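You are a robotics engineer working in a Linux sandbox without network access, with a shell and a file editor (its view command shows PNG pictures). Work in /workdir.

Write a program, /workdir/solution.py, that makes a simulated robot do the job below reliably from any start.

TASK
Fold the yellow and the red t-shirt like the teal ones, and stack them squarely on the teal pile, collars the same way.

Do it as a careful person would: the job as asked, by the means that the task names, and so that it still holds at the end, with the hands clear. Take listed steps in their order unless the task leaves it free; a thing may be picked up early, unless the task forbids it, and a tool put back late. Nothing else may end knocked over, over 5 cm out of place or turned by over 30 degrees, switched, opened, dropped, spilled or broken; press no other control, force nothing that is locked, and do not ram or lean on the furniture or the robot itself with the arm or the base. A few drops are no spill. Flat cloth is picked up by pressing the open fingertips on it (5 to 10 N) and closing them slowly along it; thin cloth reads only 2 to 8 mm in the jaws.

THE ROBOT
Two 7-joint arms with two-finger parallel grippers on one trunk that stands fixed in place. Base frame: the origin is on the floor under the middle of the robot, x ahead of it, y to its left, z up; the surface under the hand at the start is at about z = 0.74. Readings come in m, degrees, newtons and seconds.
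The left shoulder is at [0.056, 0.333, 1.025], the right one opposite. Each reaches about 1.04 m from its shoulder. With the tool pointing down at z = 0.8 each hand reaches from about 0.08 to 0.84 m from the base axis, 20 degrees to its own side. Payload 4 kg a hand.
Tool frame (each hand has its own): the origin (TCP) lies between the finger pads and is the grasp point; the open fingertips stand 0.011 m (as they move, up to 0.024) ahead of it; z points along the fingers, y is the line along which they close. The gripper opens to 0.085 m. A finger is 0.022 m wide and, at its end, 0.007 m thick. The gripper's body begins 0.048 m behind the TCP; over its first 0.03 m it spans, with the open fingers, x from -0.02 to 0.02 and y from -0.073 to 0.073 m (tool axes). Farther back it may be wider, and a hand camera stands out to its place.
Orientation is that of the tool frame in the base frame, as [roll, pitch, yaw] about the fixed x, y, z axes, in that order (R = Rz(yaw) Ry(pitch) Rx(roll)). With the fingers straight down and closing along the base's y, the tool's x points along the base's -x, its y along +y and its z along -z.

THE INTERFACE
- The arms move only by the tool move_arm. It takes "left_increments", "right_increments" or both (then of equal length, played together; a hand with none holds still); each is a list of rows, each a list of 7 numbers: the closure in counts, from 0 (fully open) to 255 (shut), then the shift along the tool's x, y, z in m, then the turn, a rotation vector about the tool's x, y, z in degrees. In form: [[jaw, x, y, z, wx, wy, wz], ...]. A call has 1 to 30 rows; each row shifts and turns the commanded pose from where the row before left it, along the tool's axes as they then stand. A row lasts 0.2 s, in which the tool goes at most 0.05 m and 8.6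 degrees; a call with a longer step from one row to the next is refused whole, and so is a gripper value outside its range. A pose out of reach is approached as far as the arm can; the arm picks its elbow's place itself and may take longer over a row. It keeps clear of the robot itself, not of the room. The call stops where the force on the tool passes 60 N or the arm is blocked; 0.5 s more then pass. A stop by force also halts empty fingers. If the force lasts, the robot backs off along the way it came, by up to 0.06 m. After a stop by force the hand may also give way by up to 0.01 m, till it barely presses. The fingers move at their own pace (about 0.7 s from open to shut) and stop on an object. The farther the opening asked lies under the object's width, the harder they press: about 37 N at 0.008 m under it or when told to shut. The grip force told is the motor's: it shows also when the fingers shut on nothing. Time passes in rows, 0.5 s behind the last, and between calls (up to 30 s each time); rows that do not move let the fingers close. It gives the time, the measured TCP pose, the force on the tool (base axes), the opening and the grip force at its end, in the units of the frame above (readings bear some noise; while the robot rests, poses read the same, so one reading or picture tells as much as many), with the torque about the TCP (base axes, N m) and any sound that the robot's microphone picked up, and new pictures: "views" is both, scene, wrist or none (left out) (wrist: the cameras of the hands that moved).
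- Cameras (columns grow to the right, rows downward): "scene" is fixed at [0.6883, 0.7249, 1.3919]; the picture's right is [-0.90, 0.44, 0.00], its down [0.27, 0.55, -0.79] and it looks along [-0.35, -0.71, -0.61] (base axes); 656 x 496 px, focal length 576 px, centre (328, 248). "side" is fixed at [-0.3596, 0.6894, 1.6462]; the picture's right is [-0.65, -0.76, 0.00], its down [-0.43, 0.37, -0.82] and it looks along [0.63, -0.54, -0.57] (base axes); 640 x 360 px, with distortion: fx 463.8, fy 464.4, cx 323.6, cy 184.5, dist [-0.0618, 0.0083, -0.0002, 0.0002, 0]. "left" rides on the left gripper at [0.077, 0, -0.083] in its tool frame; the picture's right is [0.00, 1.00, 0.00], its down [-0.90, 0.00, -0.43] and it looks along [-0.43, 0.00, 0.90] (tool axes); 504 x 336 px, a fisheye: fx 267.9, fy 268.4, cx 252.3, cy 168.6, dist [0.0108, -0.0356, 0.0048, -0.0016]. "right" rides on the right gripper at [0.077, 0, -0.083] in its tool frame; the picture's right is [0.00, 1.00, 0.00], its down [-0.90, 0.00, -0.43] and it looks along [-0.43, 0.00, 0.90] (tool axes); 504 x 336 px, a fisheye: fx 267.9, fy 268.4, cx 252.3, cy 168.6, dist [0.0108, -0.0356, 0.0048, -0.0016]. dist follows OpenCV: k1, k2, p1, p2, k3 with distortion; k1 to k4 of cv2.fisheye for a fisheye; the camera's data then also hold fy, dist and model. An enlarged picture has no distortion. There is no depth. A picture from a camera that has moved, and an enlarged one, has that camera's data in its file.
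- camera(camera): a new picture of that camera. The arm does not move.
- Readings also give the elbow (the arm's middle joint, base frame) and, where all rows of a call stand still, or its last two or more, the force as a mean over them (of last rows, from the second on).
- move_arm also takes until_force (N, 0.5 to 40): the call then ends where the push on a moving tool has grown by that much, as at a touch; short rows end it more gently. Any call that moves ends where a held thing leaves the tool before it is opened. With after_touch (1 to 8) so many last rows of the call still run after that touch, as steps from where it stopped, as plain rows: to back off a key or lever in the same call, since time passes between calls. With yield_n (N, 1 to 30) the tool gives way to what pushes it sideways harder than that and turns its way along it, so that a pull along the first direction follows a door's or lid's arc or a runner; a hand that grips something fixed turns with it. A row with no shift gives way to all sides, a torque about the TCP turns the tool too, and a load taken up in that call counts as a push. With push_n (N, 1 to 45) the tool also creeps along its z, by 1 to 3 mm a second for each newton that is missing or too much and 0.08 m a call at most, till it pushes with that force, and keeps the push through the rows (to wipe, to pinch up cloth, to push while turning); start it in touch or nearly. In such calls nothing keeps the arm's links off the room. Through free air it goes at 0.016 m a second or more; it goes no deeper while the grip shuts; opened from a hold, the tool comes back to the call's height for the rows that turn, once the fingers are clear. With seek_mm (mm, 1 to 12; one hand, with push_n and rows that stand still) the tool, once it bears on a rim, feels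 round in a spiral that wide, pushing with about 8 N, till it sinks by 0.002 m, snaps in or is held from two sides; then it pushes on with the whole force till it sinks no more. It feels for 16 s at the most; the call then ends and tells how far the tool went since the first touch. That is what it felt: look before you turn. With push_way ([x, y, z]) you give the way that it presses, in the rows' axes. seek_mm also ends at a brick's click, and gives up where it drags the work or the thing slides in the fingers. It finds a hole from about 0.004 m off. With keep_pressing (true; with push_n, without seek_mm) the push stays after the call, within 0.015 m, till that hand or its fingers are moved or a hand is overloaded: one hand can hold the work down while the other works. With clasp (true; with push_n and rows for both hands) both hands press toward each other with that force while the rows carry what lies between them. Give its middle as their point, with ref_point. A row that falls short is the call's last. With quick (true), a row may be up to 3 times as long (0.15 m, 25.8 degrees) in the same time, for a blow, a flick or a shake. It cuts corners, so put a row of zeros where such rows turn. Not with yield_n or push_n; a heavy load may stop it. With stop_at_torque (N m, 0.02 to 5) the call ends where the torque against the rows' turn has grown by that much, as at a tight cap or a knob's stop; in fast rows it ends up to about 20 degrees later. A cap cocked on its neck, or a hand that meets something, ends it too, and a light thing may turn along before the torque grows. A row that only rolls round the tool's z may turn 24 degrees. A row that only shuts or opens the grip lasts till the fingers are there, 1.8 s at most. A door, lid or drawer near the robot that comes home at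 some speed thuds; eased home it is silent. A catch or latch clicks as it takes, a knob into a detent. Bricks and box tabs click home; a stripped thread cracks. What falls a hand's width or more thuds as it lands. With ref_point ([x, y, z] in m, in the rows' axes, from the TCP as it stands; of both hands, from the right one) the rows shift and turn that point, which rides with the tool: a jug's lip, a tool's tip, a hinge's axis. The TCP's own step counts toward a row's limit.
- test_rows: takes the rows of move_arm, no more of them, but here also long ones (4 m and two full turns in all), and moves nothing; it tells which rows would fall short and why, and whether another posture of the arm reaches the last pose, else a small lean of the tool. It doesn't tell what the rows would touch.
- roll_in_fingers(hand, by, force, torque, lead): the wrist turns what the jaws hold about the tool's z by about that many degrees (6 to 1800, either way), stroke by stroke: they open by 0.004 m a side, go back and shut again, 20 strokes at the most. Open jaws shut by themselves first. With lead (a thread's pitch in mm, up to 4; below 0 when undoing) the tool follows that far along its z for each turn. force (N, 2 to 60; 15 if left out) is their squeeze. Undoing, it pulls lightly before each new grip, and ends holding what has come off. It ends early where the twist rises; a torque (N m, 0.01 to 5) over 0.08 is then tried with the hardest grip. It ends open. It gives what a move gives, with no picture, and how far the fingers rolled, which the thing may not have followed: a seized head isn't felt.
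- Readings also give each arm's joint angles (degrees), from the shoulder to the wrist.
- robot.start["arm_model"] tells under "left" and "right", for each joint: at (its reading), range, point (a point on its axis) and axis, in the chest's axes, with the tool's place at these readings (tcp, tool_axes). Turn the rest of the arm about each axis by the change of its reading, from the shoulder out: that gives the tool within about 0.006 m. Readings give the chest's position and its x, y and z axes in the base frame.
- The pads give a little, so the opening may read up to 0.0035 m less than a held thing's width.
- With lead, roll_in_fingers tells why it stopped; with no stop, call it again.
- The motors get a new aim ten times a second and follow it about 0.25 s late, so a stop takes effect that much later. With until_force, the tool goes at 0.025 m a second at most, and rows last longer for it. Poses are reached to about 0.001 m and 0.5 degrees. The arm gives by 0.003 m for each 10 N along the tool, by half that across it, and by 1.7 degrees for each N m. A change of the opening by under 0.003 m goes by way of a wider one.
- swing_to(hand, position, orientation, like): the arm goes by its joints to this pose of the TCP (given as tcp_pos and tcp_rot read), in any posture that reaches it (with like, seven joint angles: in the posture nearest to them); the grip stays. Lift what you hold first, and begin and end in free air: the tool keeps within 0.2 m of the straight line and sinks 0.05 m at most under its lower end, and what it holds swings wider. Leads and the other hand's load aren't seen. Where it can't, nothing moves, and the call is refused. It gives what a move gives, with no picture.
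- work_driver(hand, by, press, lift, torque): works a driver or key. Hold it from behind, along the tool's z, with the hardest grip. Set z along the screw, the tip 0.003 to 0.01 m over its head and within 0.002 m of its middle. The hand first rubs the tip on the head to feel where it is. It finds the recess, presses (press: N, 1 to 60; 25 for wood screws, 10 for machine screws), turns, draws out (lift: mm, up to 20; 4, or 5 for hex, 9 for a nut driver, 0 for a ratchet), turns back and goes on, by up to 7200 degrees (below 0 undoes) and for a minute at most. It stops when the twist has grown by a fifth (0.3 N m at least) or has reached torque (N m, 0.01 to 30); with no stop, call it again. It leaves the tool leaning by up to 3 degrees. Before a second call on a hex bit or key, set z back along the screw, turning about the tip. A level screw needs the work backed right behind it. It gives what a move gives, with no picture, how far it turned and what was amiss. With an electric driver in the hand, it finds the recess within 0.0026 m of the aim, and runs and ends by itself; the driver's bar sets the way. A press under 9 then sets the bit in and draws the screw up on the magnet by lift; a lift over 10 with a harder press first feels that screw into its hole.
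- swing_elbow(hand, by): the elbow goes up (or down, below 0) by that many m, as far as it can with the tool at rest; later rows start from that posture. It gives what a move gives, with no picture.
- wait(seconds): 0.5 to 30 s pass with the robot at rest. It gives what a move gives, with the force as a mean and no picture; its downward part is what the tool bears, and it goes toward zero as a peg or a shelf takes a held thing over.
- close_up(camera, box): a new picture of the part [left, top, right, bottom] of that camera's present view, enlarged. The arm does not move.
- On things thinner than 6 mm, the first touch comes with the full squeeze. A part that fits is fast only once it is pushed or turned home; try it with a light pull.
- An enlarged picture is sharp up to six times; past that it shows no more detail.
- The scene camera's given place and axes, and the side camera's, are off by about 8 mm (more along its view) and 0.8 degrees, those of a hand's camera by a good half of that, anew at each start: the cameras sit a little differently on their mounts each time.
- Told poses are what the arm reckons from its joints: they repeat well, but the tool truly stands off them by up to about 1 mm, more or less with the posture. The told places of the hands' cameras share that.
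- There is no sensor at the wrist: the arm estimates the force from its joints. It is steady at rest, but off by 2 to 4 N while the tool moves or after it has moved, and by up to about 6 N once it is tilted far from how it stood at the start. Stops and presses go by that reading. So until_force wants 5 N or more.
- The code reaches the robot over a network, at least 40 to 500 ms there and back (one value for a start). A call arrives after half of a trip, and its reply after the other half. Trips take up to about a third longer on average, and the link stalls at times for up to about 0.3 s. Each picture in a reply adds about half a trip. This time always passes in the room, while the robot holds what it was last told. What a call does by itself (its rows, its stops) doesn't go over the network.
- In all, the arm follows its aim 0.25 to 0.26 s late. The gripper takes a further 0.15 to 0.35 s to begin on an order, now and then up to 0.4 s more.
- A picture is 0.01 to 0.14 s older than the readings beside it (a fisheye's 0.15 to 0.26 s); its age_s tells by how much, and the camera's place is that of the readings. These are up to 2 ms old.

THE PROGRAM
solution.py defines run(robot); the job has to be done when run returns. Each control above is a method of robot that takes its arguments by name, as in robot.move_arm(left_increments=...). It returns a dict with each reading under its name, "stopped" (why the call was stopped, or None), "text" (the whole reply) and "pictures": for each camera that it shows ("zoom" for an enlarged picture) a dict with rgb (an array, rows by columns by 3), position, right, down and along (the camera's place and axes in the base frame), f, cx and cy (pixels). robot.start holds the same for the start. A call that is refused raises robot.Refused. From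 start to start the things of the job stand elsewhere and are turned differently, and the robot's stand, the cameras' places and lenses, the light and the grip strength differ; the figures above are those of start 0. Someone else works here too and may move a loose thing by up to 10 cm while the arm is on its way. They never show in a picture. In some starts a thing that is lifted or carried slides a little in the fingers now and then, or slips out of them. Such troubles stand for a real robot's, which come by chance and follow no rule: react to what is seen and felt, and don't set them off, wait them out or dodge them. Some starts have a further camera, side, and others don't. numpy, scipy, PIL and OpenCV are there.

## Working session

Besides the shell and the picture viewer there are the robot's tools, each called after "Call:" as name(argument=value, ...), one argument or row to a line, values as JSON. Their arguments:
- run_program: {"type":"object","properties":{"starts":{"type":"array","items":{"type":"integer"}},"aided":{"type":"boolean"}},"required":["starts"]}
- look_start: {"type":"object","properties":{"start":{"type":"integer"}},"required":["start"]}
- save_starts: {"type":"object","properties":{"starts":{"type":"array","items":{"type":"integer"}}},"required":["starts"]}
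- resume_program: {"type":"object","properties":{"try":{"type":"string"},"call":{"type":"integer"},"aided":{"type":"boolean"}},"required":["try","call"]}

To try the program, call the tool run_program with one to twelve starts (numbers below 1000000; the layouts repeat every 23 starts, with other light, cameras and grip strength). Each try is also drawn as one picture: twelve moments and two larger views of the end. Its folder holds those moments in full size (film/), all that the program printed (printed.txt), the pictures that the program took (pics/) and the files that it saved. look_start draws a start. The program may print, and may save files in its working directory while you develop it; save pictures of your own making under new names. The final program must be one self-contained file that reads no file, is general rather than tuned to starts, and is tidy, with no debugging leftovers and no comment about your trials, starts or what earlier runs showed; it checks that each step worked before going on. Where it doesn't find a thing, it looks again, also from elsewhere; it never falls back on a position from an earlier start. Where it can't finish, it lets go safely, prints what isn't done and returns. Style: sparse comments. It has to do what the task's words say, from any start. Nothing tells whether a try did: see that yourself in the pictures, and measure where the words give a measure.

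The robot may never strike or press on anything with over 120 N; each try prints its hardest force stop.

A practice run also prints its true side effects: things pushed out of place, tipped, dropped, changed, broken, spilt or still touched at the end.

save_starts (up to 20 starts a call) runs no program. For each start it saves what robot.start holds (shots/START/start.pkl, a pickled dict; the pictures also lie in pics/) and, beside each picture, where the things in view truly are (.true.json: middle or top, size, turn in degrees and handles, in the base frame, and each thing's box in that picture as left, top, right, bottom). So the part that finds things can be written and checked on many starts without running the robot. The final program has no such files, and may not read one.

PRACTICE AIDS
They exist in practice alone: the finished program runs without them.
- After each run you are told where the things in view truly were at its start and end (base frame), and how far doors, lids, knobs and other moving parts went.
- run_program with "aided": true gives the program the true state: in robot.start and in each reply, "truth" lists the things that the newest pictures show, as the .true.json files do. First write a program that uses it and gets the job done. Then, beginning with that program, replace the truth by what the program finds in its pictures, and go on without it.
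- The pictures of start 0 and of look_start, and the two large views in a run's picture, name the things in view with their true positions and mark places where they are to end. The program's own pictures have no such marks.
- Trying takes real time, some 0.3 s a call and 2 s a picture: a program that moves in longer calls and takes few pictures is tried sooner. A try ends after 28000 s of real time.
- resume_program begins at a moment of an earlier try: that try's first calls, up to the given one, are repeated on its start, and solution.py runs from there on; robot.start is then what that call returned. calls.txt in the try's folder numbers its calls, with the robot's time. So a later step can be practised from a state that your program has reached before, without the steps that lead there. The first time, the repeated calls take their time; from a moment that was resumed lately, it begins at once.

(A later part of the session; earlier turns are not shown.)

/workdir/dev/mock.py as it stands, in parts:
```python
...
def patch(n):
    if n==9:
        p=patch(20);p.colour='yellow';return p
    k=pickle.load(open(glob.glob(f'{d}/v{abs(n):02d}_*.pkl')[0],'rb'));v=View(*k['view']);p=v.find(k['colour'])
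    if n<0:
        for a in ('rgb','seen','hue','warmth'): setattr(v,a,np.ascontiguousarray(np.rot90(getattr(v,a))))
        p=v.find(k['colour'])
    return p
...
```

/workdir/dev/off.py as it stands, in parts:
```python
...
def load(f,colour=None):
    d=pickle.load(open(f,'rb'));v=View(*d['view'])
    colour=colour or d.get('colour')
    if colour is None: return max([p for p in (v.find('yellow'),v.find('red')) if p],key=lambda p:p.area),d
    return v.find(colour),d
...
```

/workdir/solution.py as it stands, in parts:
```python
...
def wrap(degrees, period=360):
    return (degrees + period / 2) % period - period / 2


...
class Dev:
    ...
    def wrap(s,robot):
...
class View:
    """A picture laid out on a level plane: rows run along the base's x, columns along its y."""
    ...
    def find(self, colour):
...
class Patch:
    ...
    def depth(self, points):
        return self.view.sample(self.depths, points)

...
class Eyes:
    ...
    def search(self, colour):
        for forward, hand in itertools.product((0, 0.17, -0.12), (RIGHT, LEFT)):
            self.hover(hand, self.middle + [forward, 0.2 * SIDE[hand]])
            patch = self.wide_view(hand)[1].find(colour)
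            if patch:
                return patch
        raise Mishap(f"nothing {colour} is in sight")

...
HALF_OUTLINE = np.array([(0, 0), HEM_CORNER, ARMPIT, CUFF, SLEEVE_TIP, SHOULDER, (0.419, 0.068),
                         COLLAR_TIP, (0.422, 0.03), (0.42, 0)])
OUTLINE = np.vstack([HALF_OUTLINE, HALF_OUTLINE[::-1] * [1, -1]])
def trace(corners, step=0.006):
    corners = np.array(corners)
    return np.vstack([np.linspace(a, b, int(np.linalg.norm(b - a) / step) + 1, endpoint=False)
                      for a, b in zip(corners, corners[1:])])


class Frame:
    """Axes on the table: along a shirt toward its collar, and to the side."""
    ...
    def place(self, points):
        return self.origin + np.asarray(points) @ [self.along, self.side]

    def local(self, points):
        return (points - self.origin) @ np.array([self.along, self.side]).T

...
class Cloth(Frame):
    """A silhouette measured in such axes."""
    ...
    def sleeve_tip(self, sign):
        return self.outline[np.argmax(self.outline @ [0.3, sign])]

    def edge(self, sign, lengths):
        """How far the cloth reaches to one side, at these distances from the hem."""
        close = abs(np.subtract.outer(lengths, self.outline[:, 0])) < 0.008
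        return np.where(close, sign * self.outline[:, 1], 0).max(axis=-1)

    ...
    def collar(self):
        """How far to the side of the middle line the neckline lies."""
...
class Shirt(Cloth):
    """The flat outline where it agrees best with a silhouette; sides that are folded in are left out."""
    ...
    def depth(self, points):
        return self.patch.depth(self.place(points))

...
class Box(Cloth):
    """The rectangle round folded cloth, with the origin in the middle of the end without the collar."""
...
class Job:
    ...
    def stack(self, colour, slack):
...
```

View /workdir/tmp/m.png

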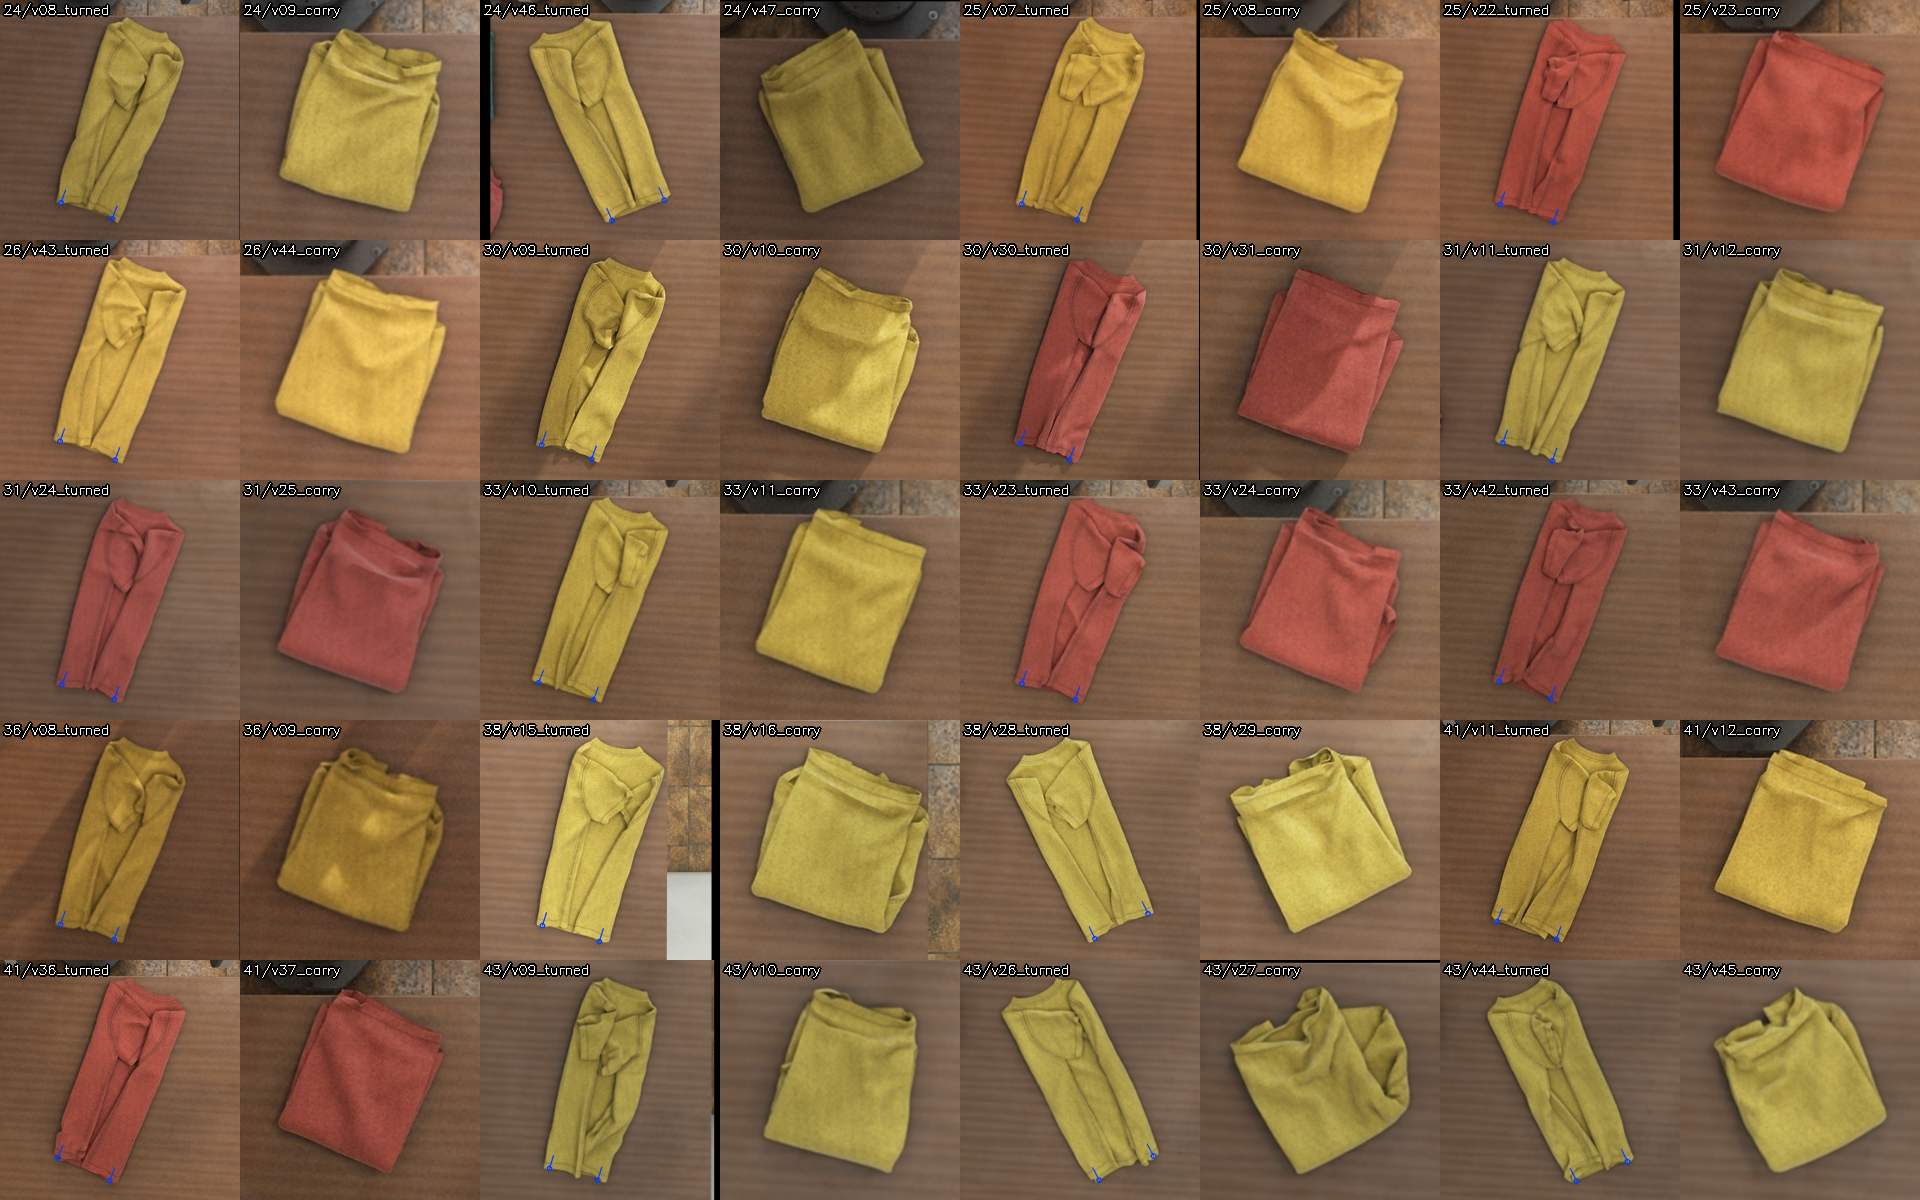

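```bash
cd /workdir && for x in "43 v26_turned" "43 v44_turned" "38 v28_turned" "24 v46_turned" "25 v22_turned" "43 v09_turned"; do set -- $x; echo "== $x"; grep -A14 "$2" runs/030_start$1/log.txt | sed '/_carry/q' | cut -c1-260; done; cat dev/hems.py
```

```text
== 43 v26_turned
SHOW v26_turned yellow call 301 size [0.443, 0.182, 0.018, -0.004] angle -152.126 top 0.77
  [302] swing t=961.2 left [15.0, 58.0, -17.0, 51.0, 9.0, 65.0, 35.0] [15.0, 58.0, -16.0, 50.0, 8.0, 65.0, 36.0] None
  [303] swing t=967.8 right [14.0, 71.0, -16.0, 21.0, 5.0, 86.0, -81.0] [14.0, 70.0, -15.0, 22.0, 4.0, 85.0, -81.0] None
  [304] n1 t=969.1 real=2278 l [0.69  0.047 0.863] e[0 1 1] w54.4 F[-2  0  2] q[ 15  58 -17  50   8  66  37] r [ 0.744 -0.08   0.865] e[ 0 -1  0] w54.4 F[ 0 -1 -1] q[ 14  71 -15  19   4  87 -80]
  [305] n12 t=972.2 real=2294 l [0.669 0.036 0.768] e[2 0 4] w5.6 F[-1  2  6] q[ 16  62 -16  60   8  52  35] r [ 0.724 -0.09   0.768] e[1 1 5] w3.5 F[2 1 5] q[ 12  75 -14  28   3  79 -79]
pinch 5.6 3.5
  [306] n13 t=975.5 real=2322 l [ 0.321 -0.157  0.79 ] e[ 1 -1  2] w3.5 F[-1 -1  2] q[ 66  44  -3  94  22  34 -23] r [ 0.383 -0.281  0.788] e[ 0 -1  0] w3.2 F[ 1 -1  0] q[-36  36 -34 137 -11   4 -42]
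  [307] n7 t=977.5 real=2333 l [ 0.282 -0.176  0.89 ] e[0 0 3] w29.6 F[-1  0  1] q[ 69  36  -5  88  19  50 -23] r [ 0.344 -0.303  0.89 ] e[ 0 -2  1] w30.4 F[ 0  0 -1] q[-61  15 -51 136 -18  29 -34]
  [308] swing t=981.4 left [-0.0, 14.0, -1.0, 90.0, 0.0, 75.0, -1.0] [-1.0, 15.0, -0.0, 90.0, 0.0, 76.0, 0.0] None
  [309] swing t=989.2 right [95.0, -11.0, 34.0, 83.0, 29.0, 92.0, -56.0] [97.0, -13.0, 35.0, 85.0, 31.0, 93.0, -57.0] None
  [310] n1 t=990.7 real=2340 l [0.47  0.33  1.043] e[0 0 0] w29.6 F[-2  0  2] q[ 0 15  0 90  0 76  0] r [ 0.362 -0.158  1.234] e[-1  0  0] w85.1 F[ 2 -1  1] q[ 97 -14  36  87  30  90 -57]
SHOW v27_carry yellow call 311 size [0.227, 0.22, 0.015] top 0.786
== 43 v44_turned
SHOW v44_turned yellow call 480 size [0.435, 0.173, 0.012, -0.004] angle -154.358 top 0.777
  [481] swing t=1564.6 left [17.0, 60.0, -17.0, 45.0, 8.0, 69.0, 37.0] [16.0, 61.0, -17.0, 45.0, 8.0, 69.0, 38.0] None
  [482] swing t=1571.5 right [13.0, 70.0, -16.0, 22.0, 5.0, 86.0, -83.0] [13.0, 70.0, -16.0, 22.0, 5.0, 85.0, -82.0] None
  [483] n1 t=1572.8 real=3728 l [0.697 0.032 0.863] e[0 1 0] w54.4 F[-3  1  1] q[ 16  60 -17  44   8  70  38] r [ 0.742 -0.086  0.864] e[0 0 0] w54.4 F[ 2  0 -1] q[ 13  71 -16  20   5  87 -83]
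  [484] n12 t=1575.8 real=3740 l [0.676 0.022 0.768] e[1 1 5] w3.5 F[0 1 6] q[ 17  63 -16  56   8  55  36] r [ 0.722 -0.097  0.769] e[1 1 5] w3.2 F[2 1 4] q[ 11  73 -15  32   5  76 -82]
pinch 3.5 3.2
  [485] n12 t=1579.1 real=3756 l [ 0.326 -0.153  0.788] e[0 0 0] w3.5 F[-1 -1  0] q[ 66  44  -2  95  22  33 -20] r [ 0.378 -0.267  0.788] e[-2  2  0] w3.2 F[ 2 -2  0] q[-29  34 -31 138 -11   3 -50]
  [486] n7 t=1582.0 real=3764 l [ 0.287 -0.173  0.888] e[0 0 0] w29.6 F[-2  0  2] q[ 69  36  -5  89  19  48 -20] r [ 0.338 -0.286  0.89 ] e[-1  2  1] w30.1 F[ 0 -1  0] q[-52  12 -46 136 -18  29 -42]
  [487] swing t=1585.9 left [-0.0, 14.0, -1.0, 90.0, 0.0, 75.0, -1.0] [-1.0, 15.0, -1.0, 90.0, 0.0, 75.0, -0.0] None
  [488] swing t=1593.3 right [95.0, -12.0, 33.0, 84.0, 29.0, 93.0, -57.0] [97.0, -14.0, 34.0, 85.0, 30.0, 93.0, -57.0] None
  [489] n1 t=1594.6 real=3771 l [0.47  0.33  1.043] e[-1  0  0] w29.6 F[-2  0  2] q[-1 14 -1 90  0 75  0] r [ 0.358 -0.157  1.234] e[0 0 0] w85.1 F[ 2 -2  0] q[ 96 -14  35  87  30  91 -57]
SHOW v45_carry yellow call 490 size [0.218, 0.181, 0.007] top 0.788
== 38 v28_turned
SHOW v28_turned yellow call 311 size [0.443, 0.188, 0.016, -0.012] angle -154.355 top 0.764
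  [312] swing t=1023.1 left [15.0, 58.0, -17.0, 50.0, 9.0, 66.0, 37.0] [16.0, 59.0, -16.0, 49.0, 8.0, 66.0, 38.0] None
  [313] swing t=1030.1 right [13.0, 70.0, -16.0, 21.0, 5.0, 84.0, -83.0] [13.0, 70.0, -15.0, 23.0, 3.0, 82.0, -82.0] None
  [314] n1 t=1031.5 real=2361 l [0.694 0.044 0.862] e[0 0 1] w54.4 F[-2  1  0] q[ 16  58 -16  48   8  67  39] r [ 0.75  -0.084  0.865] e[0 0 0] w54.0 F[ 0 -1  0] q[ 13  69 -14  23   3  83 -82]
  [315] n12 t=1034.5 real=2376 l [0.673 0.033 0.769] e[2 0 5] w4.0 F[0 0 8] q[ 16  62 -15  59   9  52  37] r [ 0.733 -0.094  0.769] e[2 1 5] w3.6 F[ 2 -1  5] q[ 13  76 -13  24   3  81 -81]
pinch 4.0 3.6
  [316] n13 t=1037.9 real=2401 l [ 0.32  -0.142  0.788] e[-1  0  0] w3.6 F[-1  1  1] q[ 65  43  -2  97  22  32 -20] r [ 0.379 -0.269  0.788] e[-2  2  1] w3.6 F[ 0 -1  1] q[-30  35 -32 139 -10   2 -50]
  [317] n7 t=1040.0 real=2414 l [ 0.279 -0.162  0.888] e[-1  0  1] w30.4 F[0 0 0] q[ 69  34  -5  92  19  47 -20] r [ 0.337 -0.288  0.889] e[-2  3  0] w29.6 F[-1 -1 -2] q[-55  12 -49 138 -19  27 -40]
  [318] swing t=1043.9 left [-0.0, 14.0, -1.0, 91.0, 0.0, 75.0, -1.0] [0.0, 15.0, 0.0, 90.0, 0.0, 76.0, 0.0] None
  [319] swing t=1051.4 right [99.0, -11.0, 38.0, 83.0, 29.0, 92.0, -56.0] [99.0, -13.0, 36.0, 84.0, 30.0, 92.0, -57.0] None
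  [320] n1 t=1052.9 real=2423 l [0.47  0.33  1.043] e[0 0 0] w30.4 F[0 2 1] q[ 0 15  0 90  0 75  0] r [ 0.365 -0.152  1.234] e[0 0 0] w85.2 F[ 0 -1  3] q[ 98 -13  38  86  30  90 -56]
SHOW v29_carry yellow call 321 size [0.22, 0.196, 0.006] top 0.778
== 24 v46_turned
SHOW v46_turned yellow call 560 size [0.441, 0.179, 0.012, -0.002] angle -157.749 top 0.769
  [561] swing t=1704.2 left [12.0, 58.0, -17.0, 51.0, 8.0, 66.0, 45.0] [11.0, 58.0, -17.0, 51.0, 7.0, 66.0, 46.0] None
  [562] swing t=1707.7 right [17.0, 71.0, -16.0, 21.0, 4.0, 82.0, -89.0] [16.0, 70.0, -18.0, 22.0, 7.0, 81.0, -89.0] None
  [563] n1 t=1709.0 real=4115 l [0.699 0.084 0.862] e[0 1 0] w54.0 F[0 0 0] q[ 11  58 -17  50   7  67  46] r [ 0.745 -0.04   0.865] e[0 0 0] w54.4 F[-1 -1 -1] q[ 16  70 -18  22   7  82 -89]
  [564] n12 t=1712.4 real=4127 l [0.679 0.075 0.768] e[3 0 5] w4.9 F[3 0 5] q[ 12  61 -16  62   8  52  44] r [ 0.726 -0.047  0.769] e[2 2 5] w3.6 F[1 0 8] q[ 16  77 -17  23   6  80 -88]
pinch 4.9 3.6
  [565] n12 t=1715.5 real=4140 l [ 0.319 -0.079  0.787] e[0 0 0] w4.9 F[ 3 -1  1] q[ 61  38  -2 110  22  23 -14] r [ 0.366 -0.202  0.788] e[-1  1  0] w2.3 F[ 0 -1  1] q[ -6  31 -23 138  -5   2 -76]
  [566] n7 t=1717.9 real=4148 l [ 0.277 -0.096  0.887] e[0 0 1] w30.1 F[0 0 2] q[ 65  27  -5 105  18  39 -14] r [ 0.325 -0.218  0.888] e[-1  1  0] w30.4 F[-1 -2  1] q[-22   9 -34 138 -16  26 -65]
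  [567] swing t=1721.5 left [-0.0, 14.0, -1.0, 90.0, 0.0, 75.0, -1.0] [-0.0, 14.0, 0.0, 90.0, 0.0, 75.0, 0.0] None
  [568] swing t=1728.9 right [135.0, -8.0, 65.0, 78.0, 32.0, 94.0, -64.0] [126.0, -10.0, 56.0, 80.0, 32.0, 94.0, -63.0] None
  [569] n1 t=1730.4 real=4154 l [0.47  0.33  1.043] e[0 0 0] w30.1 F[ 2 -1  0] q[ 0 14  0 90  0 75  0] r [ 0.358 -0.097  1.234] e[0 0 0] w85.1 F[0 1 2] q[125 -10  57  82  32  92 -63]
SHOW v47_carry yellow call 570 size [0.227, 0.182, 0.007] top 0.776
== 25 v22_turned
SHOW v22_turned red call 264 size [0.438, 0.179, 0.008, 0.008] angle 159.909 top 0.777
  [265] swing t=806.6 left [13.0, 71.0, -16.0, 20.0, 4.0, 77.0, -87.0] [12.0, 70.0, -14.0, 22.0, 3.0, 76.0, -86.0] None
  [266] swing t=813.3 right [17.0, 71.0, -16.0, 21.0, 7.0, 81.0, 48.0] [16.0, 70.0, -16.0, 24.0, 8.0, 79.0, 48.0] None
  [267] n1 t=814.8 real=1886 l [0.789 0.08  0.869] e[0 1 1] w54.1 F[2 0 0] q[ 12  69 -14  23   3  76 -86] r [ 0.751 -0.048  0.862] e[0 0 0] w54.4 F[-2 -2 -3] q[ 16  69 -16  24   8  80  48]
  [268] n12 t=818.0 real=1904 l [0.77  0.087 0.768] e[ 2 -1  4] w2.9 F[ 2 -1  4] q[ 12  77 -13  24   2  74 -85] r [ 0.731 -0.04   0.768] e[3 0 5] w4.0 F[-1 -2  5] q[ 16  71 -16  38   8  65  46]
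pinch 2.9 4.0
  [269] n12 t=821.6 real=1926 l [0.402 0.213 0.787] e[ 0 -1  0] w2.9 F[ 1  0 -1] q[-14  35 -28 139 -10  -7 -67] r [0.359 0.089 0.787] e[ 0  1 -1] w3.2 F[-2  0 -2] q[ 66  41   4 106  28  24 -18]
  [270] n7 t=824.6 real=1942 l [0.361 0.228 0.89 ] e[ 0 -1  0] w29.6 F[ 2  1 -2] q[-34  12 -44 137 -16  19 -64] r [0.318 0.106 0.888] e[ 1  2 -1] w30.4 F[-3 -1 -2] q[ 69  30   0 102  24  40 -16]
  [271] swing t=830.5 left [2.0, 21.0, 35.0, 84.0, -12.0, 78.0, 33.0] [1.0, 20.0, 34.0, 85.0, -11.0, 78.0, 33.0] None
  [272] swing t=834.9 right [59.0, 31.0, -21.0, 33.0, 37.0, 106.0, -62.0] [60.0, 30.0, -16.0, 35.0, 34.0, 104.0, -62.0] None
  [273] n1 t=836.4 real=1949 l [0.47  0.499 1.044] e[0 1 0] w29.6 F[0 1 1] q[  0  20  34  84 -11  78  33] r [0.4   0.118 1.234] e[ 0 -1  0] w85.1 F[-4 -1 -3] q[ 58  30 -20  39  35 102 -63]
SHOW v23_carry red call 274 size [0.214, 0.181, 0.004] top 0.787
== 43 v09_turned
SHOW v09_turned yellow call 121 size [0.439, 0.169, 0.01, -0.006] angle 163.688 top 0.773
  [122] swing t=398.5 left [18.0, 71.0, -16.0, 21.0, 5.0, 83.0, -96.0] [18.0, 71.0, -13.0, 19.0, 2.0, 83.0, -95.0] None
  [123] swing t=405.9 right [12.0, 61.0, -17.0, 44.0, 7.0, 71.0, 53.0] [11.0, 61.0, -16.0, 44.0, 6.0, 70.0, 53.0] None
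  [124] n1 t=407.2 real=854 l [0.74  0.027 0.865] e[0 0 0] w54.4 F[-1  0  0] q[ 17  70 -14  20   2  83 -95] r [ 0.714 -0.089  0.863] e[0 0 1] w54.1 F[ 1 -1 -1] q[ 11  61 -17  43   6  72  53]
  [125] n12 t=410.2 real=870 l [0.719 0.033 0.767] e[ 1 -1  4] w3.5 F[ 1 -1  5] q[ 17  75 -16  27   5  76 -96] r [ 0.692 -0.082  0.768] e[2 1 4] w4.5 F[1 0 4] q[ 11  63 -16  56   7  56  52]
pinch 3.5 4.5
  [126] n12 t=413.4 real=891 l [0.345 0.134 0.788] e[-1 -1  0] w3.5 F[0 0 2] q[  17   30  -14  139    1   -2 -103] r [0.314 0.019 0.79 ] e[-1 -1  2] w4.0 F[0 0 0] q[ 52  34  -5 120  18  16   2]
  [127] n7 t=415.9 real=903 l [0.302 0.147 0.888] e[-1  0  0] w30.4 F[ 0  0 -1] q[  6   8 -26 138  -7  22 -99] r [0.271 0.032 0.889] e[-1 -1  3] w30.1 F[ 2 -1 -1] q[ 55  20  -9 116  12  33   1]
  [128] swing t=422.9 left [6.0, 17.0, 28.0, 88.0, -8.0, 77.0, 22.0] [5.0, 17.0, 27.0, 88.0, -8.0, 77.0, 23.0] None
  [129] swing t=427.3 right [50.0, 18.0, -32.0, 56.0, 36.0, 101.0, -71.0] [50.0, 18.0, -30.0, 56.0, 35.0, 100.0, -70.0] None
  [130] n1 t=428.6 real=912 l [0.47  0.436 1.044] e[0 0 1] w30.4 F[0 0 1] q[ 5 17 27 88 -8 76 23] r [0.351 0.055 1.235] e[ 0 -1  0] w85.1 F[3 0 1] q[ 50  18 -30  58  34  98 -70]
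SHOW v10_carry yellow call 131 size [0.216, 0.174, 0.009] top 0.785
import glob,pickle,sys,numpy as np
for d in sorted(glob.glob(f'runs/{sys.argv[1]}_start*')):
  last=''
  for f in sorted(glob.glob(d+'/v*.pkl')):
    tag=f.split('_')[-1][:-4]
    if tag in ('turned','carry','placed') and tag!=last:
        k=pickle.load(open(f,'rb'));t=k['truth'][k['colour']]
        c=np.array(t['centre'])[:2];n=np.array(t['neck'])[:2];C=np.array(t['corners'])[:,:2]
        a=(n-c)/np.linalg.norm(n-c);o=np.argsort(C@a);b=C[o[:2]].mean(0);a=(n-b)/np.linalg.norm(n-b)
        s=np.array([-a[1],a[0]]);s*=np.sign(s[1]);H=np.array(t['own_corners'])[:,:2]-n;h=H[:2][np.argsort(-H[:2]@s)]
        e=C[o[0]]-C[o[1]];e*=np.sign(e@s)
        print((f'\n{d[-2:]} {k["colour"][0]}' if tag=='turned' else ''),tag,'hem v',(h@s*1000).astype(int),'u',(h@a*1000).astype(int),'slv',(H[2:]@s*1000).astype(int),*(['axis %.0f'%np.degrees(np.arctan2(a[1],a[0])),'fold %.0f'%np.degrees(np.arctan2(-e[0],e[1]))] if tag=='placed' else []),end=' |')
    last=tag
```

```bash
cd /workdir && python3 dev/hems.py 030; echo; cat dev/placed.py; python3 dev/placed.py 030
```

```text
24 y turned hem v [ -4 -14] u [-414 -411] slv [43 87] | carry hem v [23  1] u [2 5] slv [35 82] | placed hem v [ 16 -10] u [-38 -35] slv [31 62] axis -4 fold -2 |
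24 y turned hem v [  5 -12] u [-415 -412] slv [-64 -34] | carry hem v [  4 -52] u [ 23 -12] slv [-64 -33] | placed hem v [ 36 -31] u [ -7 -25] slv [-55 -30] axis 1 fold -2 |
25 y turned hem v [  7 -28] u [-404 -420] slv [-50 -24] | carry hem v [ 29 -16] u [11 19] slv [-53 -25] | placed hem v [ 58 -47] u [-18 -25] slv [-59 -27] axis -5 fold -3 |
25 r turned hem v [ 13 -12] u [-414 -410] slv [-55 -37] | carry hem v [24 -5] u [6 7] slv [-56 -36] | placed hem v [ 59 -46] u [-19 -25] slv [-61 -27] axis -6 fold -5 |
26 y turned hem v [ 21 -26] u [-414 -416] slv [32 98] | carry hem v [ 32 -17] u [-1  8] slv [25 95] | placed hem v [ 38 -42] u [-39 -44] slv [20 72] axis -4 fold -3 |
30 y turned hem v [ -8 -18] u [-415 -420] slv [29 67] | carry hem v [  4 -16] u [11 20] slv [24 66] | placed hem v [  0 -59] u [-21 -12] slv [29 52] axis 1 fold 1 |
30 r turned hem v [  9 -14] u [-412 -412] slv [45 72] | carry hem v [  7 -21] u [30 30] slv [47 72] | placed hem v [  0 -59] u [-23 -13] slv [28 52] axis 0 fold 2 |
31 y turned hem v [ 14 -25] u [-418 -414] slv [26 92] | carry hem v [ 40 -11] u [1 9] slv [21 91] | placed hem v [ 24 -43] u [-22 -32] slv [26 77] axis -3 fold -4 |
31 r turned hem v [ -3 -13] u [-409 -415] slv [27 71] | carry hem v [26  2] u [-7 13] slv [23 69] | placed hem v [ 25 -45] u [-23 -32] slv [25 79] axis -3 fold -3 |
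33 y turned hem v [  7 -19] u [-406 -415] slv [56 57] | carry hem v [ 26 -10] u [16 22] slv [53 55] | placed hem v [ 61 -28] u [-15  -7] slv [55 58] axis -5 fold -3 |
33 r turned hem v [  1 -17] u [-408 -408] slv [ 56 100] | carry hem v [ 22 -16] u [-1 10] slv [ 55 100] | placed hem v [ 60 -28] u [-18  -9] slv [55 58] axis -5 fold -3 |
33 r turned hem v [ -9 -30] u [-397 -401] slv [-50 -40] | carry hem v [ -2 -24] u [-2  2] slv [-52 -42] | placed hem v [ 60 -28] u [-17  -9] slv [54 58] axis -5 fold -3 |
36 y turned hem v [ -5 -23] u [-409 -416] slv [18 69] | carry hem v [20 -3] u [ 2 16] slv [16 67] | placed hem v [ 39 -38] u [-23  -9] slv [11 63] axis -7 fold -2 |
38 y turned hem v [  0 -32] u [-415 -406] slv [44 27] | carry hem v [ 25 -14] u [ 4 20] slv [46 24] | placed hem v [ 43 -61] u [-51  -6] slv [32 22] axis -1 fold 3 |
38 y turned hem v [ 11 -18] u [-417 -410] slv [-80 -41] | carry hem v [ -2 -62] u [19 -3] slv [-78 -40] | placed hem v [ 53 -91] u [-11 -46] slv [-80 -32] axis 9 fold 4 |
41 y turned hem v [ 24 -28] u [-404 -407] slv [55 70] | carry hem v [ 42 -19] u [ 8 14] slv [56 72] | placed hem v [ 57 -32] u [-38 -11] slv [47 70] axis -0 fold 4 |
41 r turned hem v [  1 -23] u [-421 -408] slv [49 66] | carry hem v [ 10 -23] u [13 25] slv [52 69] | placed hem v [ 59 -30] u [-39 -12] slv [47 70] axis -1 fold 6 |
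43 y turned hem v [6 0] u [-423 -416] slv [-67 -27] | carry hem v [ 7 -1] u [2 0] slv [-69 -30] | placed hem v [ 25 -25] u [-50 -21] slv [-89 -33] axis 9 fold 8 |
43 y turned hem v [ 43 -20] u [-426 -407] slv [52 43] | carry hem v [ 38 -37] u [40 28] slv [51 42] | placed hem v [ 79 -53] u [-55  10] slv [45 39] axis 10 fold 13 |
43 y turned hem v [  6 -22] u [-422 -397] slv [48 30] | carry hem v [ -7 -33] u [19  4] slv [47 29] | placed hem v [  1 -37] u [  2 -34] slv [47 30] axis 5 fold -0 |
import glob,pickle,sys
exec(open('solution.py').read())
for t in sys.argv[1:]:
 fs=sorted(glob.glob(f'runs/{t}_*/v*_placed.pkl'));num=lambda f:(f.split('/')[1],int(f.split('/v')[1].split('_')[0]));S={num(f) for f in fs}
 for f in fs:
    if (num(f)[0],num(f)[1]+1) in S: continue
    k=pickle.load(open(f,'rb'));v=View(*k['view']);p=v.find(k['colour']);t=k['truth'][k['colour']];b=Box(p,0);c,s=b.collar_on_top()
    teal=np.array(k['truth']['folded0.77']['centre'][:2]);C=np.array(t['corners'])[:,:2]-teal;n=np.array(t['neck'][:2])
    I=lambda x:(np.array(x)*1000).round().astype(int)
    print(f[5:8],f.split('start')[1][:-11],k['colour'][0],'size',I([b.length,b.width,b.overhang]),'fill %.2f'%(p.area/b.length/b.width),'ang %.0f'%b.angle,'collar',I(c-[b.length,0]),'%.2f'%s,'true',I(b.local(n)-[b.length,0]),'neck-teal',I(n-teal),'back',I(np.sort(C[:,0])[:2]),'seen',I(p.low-teal),I(p.high-teal))
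030 24/v13 y size [227 181   7] fill 0.97 ang -3 collar [-18   4] 0.61 true [-5 -6] neck-teal [90 -4] back [-127 -117] seen [-136  -86] [ 94 103]
030 24/v51 y size [228 185   4] fill 0.97 ang 2 collar [-12  -4] 0.74 true [-10  -4] neck-teal [100   2] back [-110 -106] seen [-122  -94] [110  99]
030 25/v12 y size [231 187   5] fill 0.97 ang -1 collar [-16  -8] 0.74 true [ -9 -11] neck-teal [ 98 -14] back [-120 -105] seen [-130  -99] [107  98]
030 25/v25 y size [231 187   5] fill 0.97 ang -1 collar [-16  -8] 0.70 true [ -9 -12] neck-teal [ 98 -14] back [-120 -105] seen [-129 -100] [107  98]
030 25/v28 r size [218 184   9] fill 0.97 ang 1 collar [ 0 -4] 0.44 true [-7 -2] neck-teal [102   6] back [-106 -100] seen [-112  -93] [111 108]
030 26/v48 y size [238 189   6] fill 0.97 ang -0 collar [-16   4] 0.77 true [ -7 -11] neck-teal [116  -9] back [-109 -106] seen [-119  -98] [124 104]
030 30/v14 y size [223 179   6] fill 0.97 ang 1 collar [-20  10] 0.88 true [-6 -3] neck-teal [95  8] back [-117 -111] seen [-126  -85] [102 105]
030 30/v33 y size [223 179   5] fill 0.97 ang 1 collar [-20  10] 0.87 true [-6 -3] neck-teal [95  8] back [-117 -111] seen [-125  -85] [102 104]
030 30/v36 r size [218 179   6] fill 0.96 ang 3 collar [-14   6] 0.81 true [-12   2] neck-teal [94 21] back [-110 -102] seen [-115  -79] [109 111]
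030 31/v16 y size [226 185   6] fill 0.98 ang 2 collar [-10  -4] 0.66 true [ -6 -13] neck-teal [104  -7] back [-114 -104] seen [-120  -96] [113 101]
030 31/v27 y size [226 186   6] fill 0.98 ang 3 collar [-10  -4] 0.69 true [ -6 -14] neck-teal [104  -7] back [-114 -104] seen [-119  -96] [113 101]
030 31/v30 r size [219 188   5] fill 0.97 ang 0 collar [ -6 -14] 0.42 true [ -8 -18] neck-teal [112 -18] back [-99 -92] seen [-101 -100] [120  98]
030 33/v15 y size [227 188   6] fill 0.97 ang -3 collar [ -8 -12] 0.76 true [-10  -8] neck-teal [100  -8] back [-112 -104] seen [-121  -98] [113 101]
030 33/v26 y size [227 187   6] fill 0.97 ang -4 collar [ -8 -12] 0.71 true [-12  -5] neck-teal [100  -8] back [-112 -104] seen [-120 -100] [115 101]
030 33/v28 r size [225 194  13] fill 0.95 ang -5 collar [-10  -6] 0.70 true [-14  -3] neck-teal [110 -16] back [-95 -89] seen [-103 -109] [129 105]
030 33/v45 y size [228 187   7] fill 0.97 ang -3 collar [-10 -12] 0.74 true [-11  -6] neck-teal [100  -8] back [-113 -104] seen [-120  -98] [114 102]
030 33/v48 r size [221 180   6] fill 0.96 ang -3 collar [6 2] 0.38 true [-12   1] neck-teal [93 -7] back [-110  -98] seen [-123  -99] [107  89]
030 36/v13 y size [230 197   7] fill 0.96 ang -1 collar [-16 -10] 0.63 true [-11 -14] neck-teal [109 -15] back [-101  -93] seen [-115 -105] [122 104]
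030 38/v19 y size [223 208  10] fill 0.96 ang 3 collar [-6 -2] 0.38 true [-11  -9] neck-teal [97 -5] back [-105  -95] seen [-122 -112] [112 109]
030 38/v32 y size [234 202  11] fill 0.95 ang 2 collar [-18  18] 0.80 true [-16  25] neck-teal [105  28] back [-107  -94] seen [-117 -111] [122 110]
030 41/v16 y size [224 182   8] fill 0.96 ang 2 collar [-10 -12] 0.60 true [-11 -10] neck-teal [89 -4] back [-126 -109] seen [-133  -92] [100  99]
030 41/v39 y size [224 181   8] fill 0.96 ang 2 collar [ -8 -12] 0.59 true [-11 -10] neck-teal [89 -4] back [-126 -109] seen [-133  -91] [100  99]
030 41/v42 r size [212 175  12] fill 0.97 ang -5 collar [0 4] 0.52 true [-4 -2] neck-teal [96 -9] back [-109 -104] seen [-112 -102] [102  93]
030 43/v14 y size [225 180  10] fill 0.96 ang 12 collar [-22   2] 0.55 true [-6 -5] neck-teal [87 21] back [-136 -108] seen [-140  -96] [103  99]
030 43/v30 y size [213 208   9] fill 0.93 ang 18 collar [-10 -16] 0.64 true [-15 -18] neck-teal [73  8] back [-137  -97] seen [-144 -117] [104 112]
030 43/v49 y size [226 178   6] fill 0.97 ang 3 collar [-16   4] 0.64 true [-10   3] neck-teal [96  9] back [-108 -107] seen [-124  -96] [106  98]
```

```bash
cd /workdir && cat dev/edges.py; cat > dev/folds.py <<'EOF'
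import glob,pickle,sys
exec(open('solution.py').read())
I=lambda x:(np.array(x)*1000).round().astype(int)
for t in sys.argv[1:]:
 for d in sorted(glob.glob(f'runs/{t}_*')):
  fs=sorted(glob.glob(d+'/v*.pkl'))
  for i,f in enumerate(fs):
    if not f.endswith('strip.pkl'): continue
    K=[pickle.load(open(x,'rb')) for x in fs[i-2:i+1]]
    P=[View(*k['view']).find(k['colour']) for k in K]
    if 'frame' not in K[0]: continue
    sg=K[0]['sign'];F=Cloth(P[0],K[0]['frame'][:2],K[0]['frame'][2])
    near=(sg*F.side)[0]<0
    out=[]
    for k,p in zip(K,P):
        C=Cloth(p,F.origin,F.angle);tr=k['truth'].get(k['colour'])
        n=sg*C.local(np.array(tr['neck'][:2]))[1] if tr else 0
        out+=['| neck',I(n),'a',I(C.edge(sg,np.array([.03,.2,.36]))),'b',I(C.edge(-sg,np.array([.03,.2,.36])))]
    print(t,d[-2:],K[0]['colour'][0],'near' if near else 'far ','%4.0f'%F.angle,'tip',I(F.sleeve_tip(sg)*[1,sg]),'col',I(sg*K[0]['collar']),'cmd',I(K[0]['lines_']),*out)
EOF
python3 dev/folds.py 030
```

```text
import glob,pickle,sys
exec(open('solution.py').read())
for t in sys.argv[1:2]:
 R=[]
 for d in sorted(glob.glob(f'runs/{t}_start*')):
  if sys.argv[2:] and d.split('start')[1] not in sys.argv[2:]: continue
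  fs=sorted(glob.glob(d+'/v*.pkl'))
  for i,f in enumerate(fs):
    if 'strip' in f:
        k=pickle.load(open(f,'rb'));k0=pickle.load(open(fs[i-2],'rb'));sg=k0['sign'];b=Box(View(*k['view']).find(k['colour']),k0['frame'][2]);tr=k['truth'][k['colour']]
        n=b.local(np.array(tr['neck'][:2]))[1];h=np.sort(b.local(np.array(tr['own_corners'])[:2,:2])[:,1]*sg)[::-1];u=np.array([.03,.12,.21,.3,.37])
        r=np.r_[b.edge(sg,u),b.edge(-sg,u),n*sg,b.collar()*sg,h]*1000;R.append(r);print(d[-2:],f[-13:-10],k['colour'][0],'near' if (sg*b.side)[0]<0 else 'far ',r.astype(int))
 print('free edges, held edges, true neck, seen neck, hem corners\n',np.mean(R,0).round(),'\n',np.std(R,0).round())
030 24 y near   93 tip [313 228] col -24 cmd [83 85] | neck -4 a [157 155 196] b [155 164 175] | neck -5 a [83 80 77] b [155 163 174] | neck -7 a [82 79 77] b [ 75 100 113]
030 24 y near  -97 tip [334 229] col -16 cmd [83 85] | neck -19 a [157 154 210] b [158 169 181] | neck -17 a [85 82 81] b [157 169 181] | neck -21 a [86 81 78] b [ 79 102 111]
030 25 y far    86 tip [332 233] col -24 cmd [84 86] | neck -24 a [157 151 213] b [157 162 194] | neck -25 a [78 84 85] b [157 162 194] | neck -24 a [79 84 85] b [ 90 105 105]
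030 25 r far    80 tip [329 229] col -24 cmd [84 86] | neck -23 a [155 153 206] b [142 166 197] | neck -23 a [93 88 79] b [143 166 196] | neck -24 a [95 88 79] b [ 70  93 110]
030 26 y near   98 tip [298 226] col -8 cmd [85 91] | neck 6 a [158 153 178] b [167 173 186] | neck 5 a [84 77 81] b [166 173 185] | neck 6 a [80 76 80] b [ 93 106 118]
030 26 y near   90 tip [262 236] col 40 cmd [ 85 111] | neck 42 a [153 192 178] b [162 146 152] | neck 42 a [83 93 95] b [163 147 152] | neck 40 a [81 93 93] b [88 97 97]
030 26 y near   96 tip [314 232] col -6 cmd [85 93] | neck 4 a [156 154 190] b [167 168 185] | neck 4 a [73 81 81] b [168 167 187] | neck 1 a [72 79 78] b [ 98 111 115]
030 30 y near   97 tip [303 221] col -12 cmd [83 85] | neck -1 a [157 154 190] b [159 168 182] | neck -2 a [83 81 82] b [159 168 182] | neck -6 a [80 80 80] b [ 75  91 106]
030 30 r near   93 tip [336 232] col -18 cmd [83 85] | neck -20 a [155 153 210] b [156 165 174] | neck -19 a [74 79 78] b [158 165 175] | neck -26 a [72 77 74] b [ 81  99 117]
030 31 y near   94 tip [292 227] col 0 cmd [84 98] | neck 11 a [153 154 186] b [159 157 169] | neck 11 a [72 85 85] b [159 157 169] | neck 12 a [72 85 86] b [ 85  97 103]
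030 31 r near   95 tip [308 232] col -4 cmd [84 94] | neck 1 a [156 153 194] b [163 164 183] | neck 1 a [80 83 80] b [162 163 183] | neck -3 a [78 81 77] b [ 83  96 112]
030 33 y near   97 tip [315 239] col 0 cmd [84 98] | neck 1 a [156 153 193] b [170 167 203] | neck 2 a [84 88 86] b [168 164 202] | neck 2 a [84 87 85] b [ 85  95 104]
030 33 r near   90 tip [326 238] col -2 cmd [84 96] | neck -4 a [156 153 205] b [160 161 181] | neck -4 a [86 90 86] b [160 161 181] | neck -4 a [85 90 86] b [ 78  95 109]
030 33 r far    79 tip [320 240] col -4 cmd [84 94] | neck -6 a [176 155 206] b [140 154 192] | neck -6 a [79 90 92] b [140 154 192] | neck -6 a [80 90 92] b [77 89 92]
030 36 y near   90 tip [294 231] col 0 cmd [84 98] | neck 5 a [154 155 192] b [161 163 176] | neck 5 a [83 89 88] b [162 162 177] | neck 5 a [81 89 87] b [ 81 102 112]
030 38 y near   90 tip [334 238] col -20 cmd [85 87] | neck -16 a [156 152 212] b [164 156 148] | neck -16 a [76 77 74] b [165 157 149] | neck -20 a [76 76 73] b [ 93 108 135]
030 38 y near  -95 tip [325 232] col -18 cmd [85 87] | neck -16 a [156 150 204] b [156 167 185] | neck -15 a [83 80 77] b [156 165 185] | neck -15 a [82 79 77] b [ 89 110 125]
030 38 y near  -92 tip [341 238] col -24 cmd [85 87] | neck -19 a [148 157 227] b [153 141 164] | neck -18 a [71 76 71] b [152 141 164] | neck -23 a [71 74 67] b [107 139 164]
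030 41 y near  100 tip [320 232] col -8 cmd [83 89] | neck -8 a [154 151 197] b [167 165 193] | neck -8 a [72 82 79] b [168 164 193] | neck -6 a [65 80 79] b [109 106 102]
030 41 r near   96 tip [338 234] col -28 cmd [83 85] | neck -21 a [151 152 218] b [154 166 178] | neck -21 a [81 81 77] b [154 166 179] | neck -25 a [79 78 72] b [ 85 105 113]
030 43 y far    90 tip [301 248] col 20 cmd [ 84 110] | neck 12 a [162 155 196] b [155 142 152] | neck 12 a [ 80 111 100] b [153 141 151] | neck 12 a [ 82 110 100] b [65 72 73]
030 43 y far   -84 tip [336 232] col -34 cmd [84 86] | neck -16 a [150 153 220] b [131 147 153] | neck -15 a [83 81 73] b [132 147 152] | neck -17 a [83 81 71] b [ 85 105 113]
030 43 y far   -80 tip [318 238] col -2 cmd [84 96] | neck -1 a [157 151 205] b [145 155 192] | neck -1 a [87 92 89] b [145 155 192] | neck -1 a [87 91 88] b [69 86 96]
```

```bash
cd /workdir && cat > dev/neck.py <<'EOF'
import glob,pickle,sys,re
exec(open('solution.py').read())
I=lambda x:(np.array(x)*1000).round().astype(int)
def neckline(patch,reach):
    shape=trace(OUTLINE,0.004)-HALF_OUTLINE[-1]
    shape=shape[np.linalg.norm(shape,axis=1)<reach]
    o=patch.outline
    tang=np.roll(o,-35,axis=0)-np.roll(o,35,axis=0)
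    c=(o@[1,1j])[::2];t=(tang@[1,1j])[::2];t/=abs(t)
    n=t*1j
    probe=c+0.01*n
    if np.mean(patch.depth(np.c_[probe.real,probe.imag]))>0: n=-n
    a=n[:,None]*np.exp(1j*np.radians(np.arange(-12,13,3)))
    P=c[:,None,None]+a[...,None]*(shape@[1,1j])
    d=patch.depth(np.stack([P.real,P.imag],-1));d-=np.median(d,axis=-1,keepdims=True)
    s=np.minimum(abs(d),0.008).mean(-1)
    i,j=np.unravel_index(s.argmin(),s.shape)
    return np.array([c[i].real,c[i].imag]),np.degrees(np.angle(a[i,j])),s.min(),c,s.min(1)
R=[]
for t in sys.argv[1:]:
  for f in sorted(glob.glob(f'runs/{t}_*/v*.pkl')):
    if not re.search('lay|side',f): continue
    k=pickle.load(open(f,'rb'));p=View(*k['view']).find(k['colour']);n=np.array(k['truth'][k['colour']]['neck'][:2])
    row=[]
    for reach in (0.075,0.1):
        c,a,s,C,S=neckline(p,reach);m=abs(C-n@[1,1j])<0.03
        row+=[np.linalg.norm(c-n),s*10,S[m].min()*10 if m.any() else 0.08]
    R.append(('side' in f,*row))
R=np.array(R);pickle.dump(R,open('tmp/neck.pkl','wb'))
for kind in (0,1):
  for o in (1,4):
    r=R[R[:,0]==kind];ok=r[:,o]<0.03
    print('side' if kind else 'lay',o,'n',len(r),'right',ok.sum(),'\n right',np.sort(I(r[ok,o+1])),'\n wrong',np.sort(I(r[~ok,o+1])))
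EOF
timeout 500 python3 dev/neck.py 030
```

```text
lay 1 n 87 right 13 
 right [ 9 10 10 11 13 14 14 16 20 23 23 26 28] 
 wrong [19 19 20 20 21 21 21 21 21 21 22 22 22 22 22 22 22 23 23 23 23 23 23 24 24 24 24 24 24 24 24 24 24 24 24 24 24 24 24 24 25 25 25 26 26 26 26 26 26 26 27 27 27 27 27 27 27 27 27 27 27 27 27 27 28 28
 28 28 28 29 29 29 30 31]
lay 4 n 87 right 19 
 right [12 14 15 15 15 17 17 22 24 24 25 25 26 27 28 28 29 29 31] 
 wrong [21 23 23 24 24 25 25 26 26 26 26 27 27 27 27 27 27 27 28 28 28 28 29 29 29 29 29 29 29 30 30 30 30 31 31 31 31 31 31 32 32 32 32 32 32 32 32 32 33 33 33 33 33 33 33 33 33 33 34 34 34 34 34 34 35 35
 35 39]
side 1 n 102 right 53 
 right [ 6  9 10 10 11 11 11 11 12 12 12 12 12 12 12 12 13 13 13 14 14 14 14 14 14 14 15 16 16 16 16 17 17 17 17 17 17 18 18 18 19 19 19 19 19 20 20 20 21 21 22 23 29] 
 wrong [16 16 16 18 18 19 19 19 19 20 20 20 21 21 21 21 21 21 21 21 21 22 22 22 22 22 22 23 23 23 23 24 24 24 24 25 25 25 25 25 25 26 26 26 27 27 28 28 30]
side 4 n 102 right 58 
 right [ 9 11 11 11 12 12 13 13 13 13 14 14 14 14 15 15 15 15 16 16 16 16 16 17 17 17 17 17 18 18 19 19 19 20 20 20 20 20 21 22 22 23 23 23 23 24 24 26 27 27 28 29 29 29 29 30 30 30] 
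 wrong [22 22 23 23 23 23 24 24 24 25 25 25 25 25 25 26 26 26 26 26 26 26 27 28 28 28 28 28 29 29 30 30 30 30 30 31 31 31 32 32 33 33 33 34]
```

```bash
cd /workdir && cat > dev/neck2.py <<'EOF'
import glob,pickle,sys,re
exec(open('solution.py').read())
I=lambda x:(np.array(x)*1000).round().astype(int)
def neck(self,reach,far=0.08,turn=30):
    shape=trace(OUTLINE,0.004)-HALF_OUTLINE[-1]
    shape=shape[np.linalg.norm(shape,axis=1)<reach]
    middles=self.patch.outline[(abs(self.outline[:,1])<far)&(self.outline[:,0]>0.3)]
    fits=[]
    for angle in self.angle+np.arange(-turn,turn+1,2):
        gaps=self.patch.depth(middles[:,None]+Frame((0,0),angle).place(shape))
        misfits=np.minimum(abs(gaps-np.median(gaps,axis=1,keepdims=True)),0.008).mean(axis=1)
        fits.append((misfits.min(),*middles[misfits.argmin()],angle))
    m,x,y,a=min(fits)
    return Frame((x,y),a),m
R={}
for t in sys.argv[1:]:
  last=None
  for f in sorted(glob.glob(f'runs/{t}_*/v*.pkl')):
    if not re.search('fold|strip|side',f): continue
    k=pickle.load(open(f,'rb'));p=View(*k['view']).find(k['colour']);n=np.array(k['truth'][k['colour']]['neck'][:2])
    tag=f.split('_')[-1][:-4]
    if tag=='fold' and last=='fold': tag='fold2'
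    last=tag
    if tag=='side': c=Shirt(p)
    elif tag=='strip': c=Box(p,ang)
    else: c=Cloth(p,k['frame'][:2],k['frame'][2]);ang=c.angle
    tv=c.local(n)[1];row=[c.collar()-tv]
    for reach in (0.07,0.085,0.1):
        N,m=neck(c,reach);row+=[c.local(N.origin)[1]-tv]
    R.setdefault(tag,[]).append(row+[wrap(N.angle-c.angle)/1000,tv])
for tag,r in R.items():
    r=np.array(r);print(tag,len(r),'median abs',I(np.median(abs(r),0)*10)/10,'>10mm',(abs(r)>0.01).sum(0),'>25',(abs(r)>0.025).sum(0))
    if tag!='side': print(I(r).T)
EOF
timeout 550 python3 dev/neck2.py 030
```

```text
side 102 median abs [10.6  7.5  8.9 10.   6.  13.4] >10mm [54 45 49 51 37 71] >25 [19 30 32 35  5 12]
fold 23 median abs [ 4.4  4.   4.2  2.4  2.  11. ] >10mm [ 6  1  3  2  1 12] >25 [0 1 1 1 0 1]
[[-20  -3   0   1 -14  -2 -10 -11   2 -11  -5  -1   2  -2  -5  -4   2   5   0  -7  -8 -18  -1]
 [  1   0  -1  -1  -2  -7  -6  -9   4 -10  -6  -1  -2  -1  -6  -4   5   4   4   2  90  -4  -1]
 [  1  -1  -1   0 -16  -8  -7  -9   4 -14  -6  -1  -2  -1  -6  -4   7   5   1   1  90  -4  -1]
 [  1  -1  -2   0  -2 -10  -7   4   4 -14  -6  -1  -1  -1  -8  -1   7   4   1   1  89  -3  -1]
 [-10   0  -2   2  -6   6  -2  -6  -2  -4  -2   0  -4   2  -4   2   4   2   0  -4  18  -6  -2]
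 [ -4  19  24  23   6  42   4  -1 -20  11   1   1  -4   6   5 -16  16  19  -8 -21 -12 -16  -1]]
fold2 23 median abs [ 7.9  3.9  3.   3.   2.  47.7] >10mm [ 9  6  7  8  5 23] >25 [ 1  5  5  6  0 23]
[[ -15    1    6    8  -22  -31  -16  -12    3  -14  -16  -15   -8   -3  -17   -4    6    2   -3    1   -8   -6   -9]
 [ -96   -2   -2    1  -98 -109  -10 -118    3  -10   -4    0   -1   -1   -4   -5    6    3    2    2   89   -4    0]
 [ -96   -1   -1    0  -98 -113  -10  -93    3  -14   -1   -1   -1   -2   -8   -5    8    3   -2    1   90   -3    0]
 [ -96    1   -3    0  -98 -107  -12  -93    3  -15  -99   -1   -1   -1   -8   -3    8    3   -1    1   90   -4    0]
 [ -20   -2   -8   -6  -16  -10   -2  -18    0   -2  -16    2    0    0    0    2    0    0    2    0   20   -2    2]
 [  55  -35  -40  -48   62   71   56   50   35   54   56   55   48  -33   57   32  -44  -26   43   37  -32   32   49]]
strip 23 median abs [ 3.7  2.6  2.9  3.2  2.  11.9] >10mm [ 5  2  3  3  0 13] >25 [0 0 0 0 0 3]
[[-12   1  -3  -1  -4  -4 -11 -12   3 -14  -3  -2  -2  -5  -7  -5   6   4   1   1 -10  -4  -1]
 [  4  -1  -1   0  -1  -4 -12 -10   4  -3  -2   0  -1  -2  -7  -4   7   3   3   1 -11  -4  -2]
 [  4   0  -4   0  -1  -3 -12   5   4 -15  -2   0  -1  -1  -9  -4   7   3   3   1 -12  -3   0]
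 [  4   0   0   0  -1  -2 -12   4   4 -15  -1  -1  -1  -1  -9  -5   7   5   3   1  14  -4  -3]
 [ -6  -2  -4  -2  -4   6   0  -4  -2  -2   0   2  -2   2   0   4   0  -4   0  -2 -10  -2  -2]
 [ 18   1  13   5  34  44  21   8  -5  20  19  12  12   7  21  21 -14 -34  -1  -1   6   8  -1]]
```

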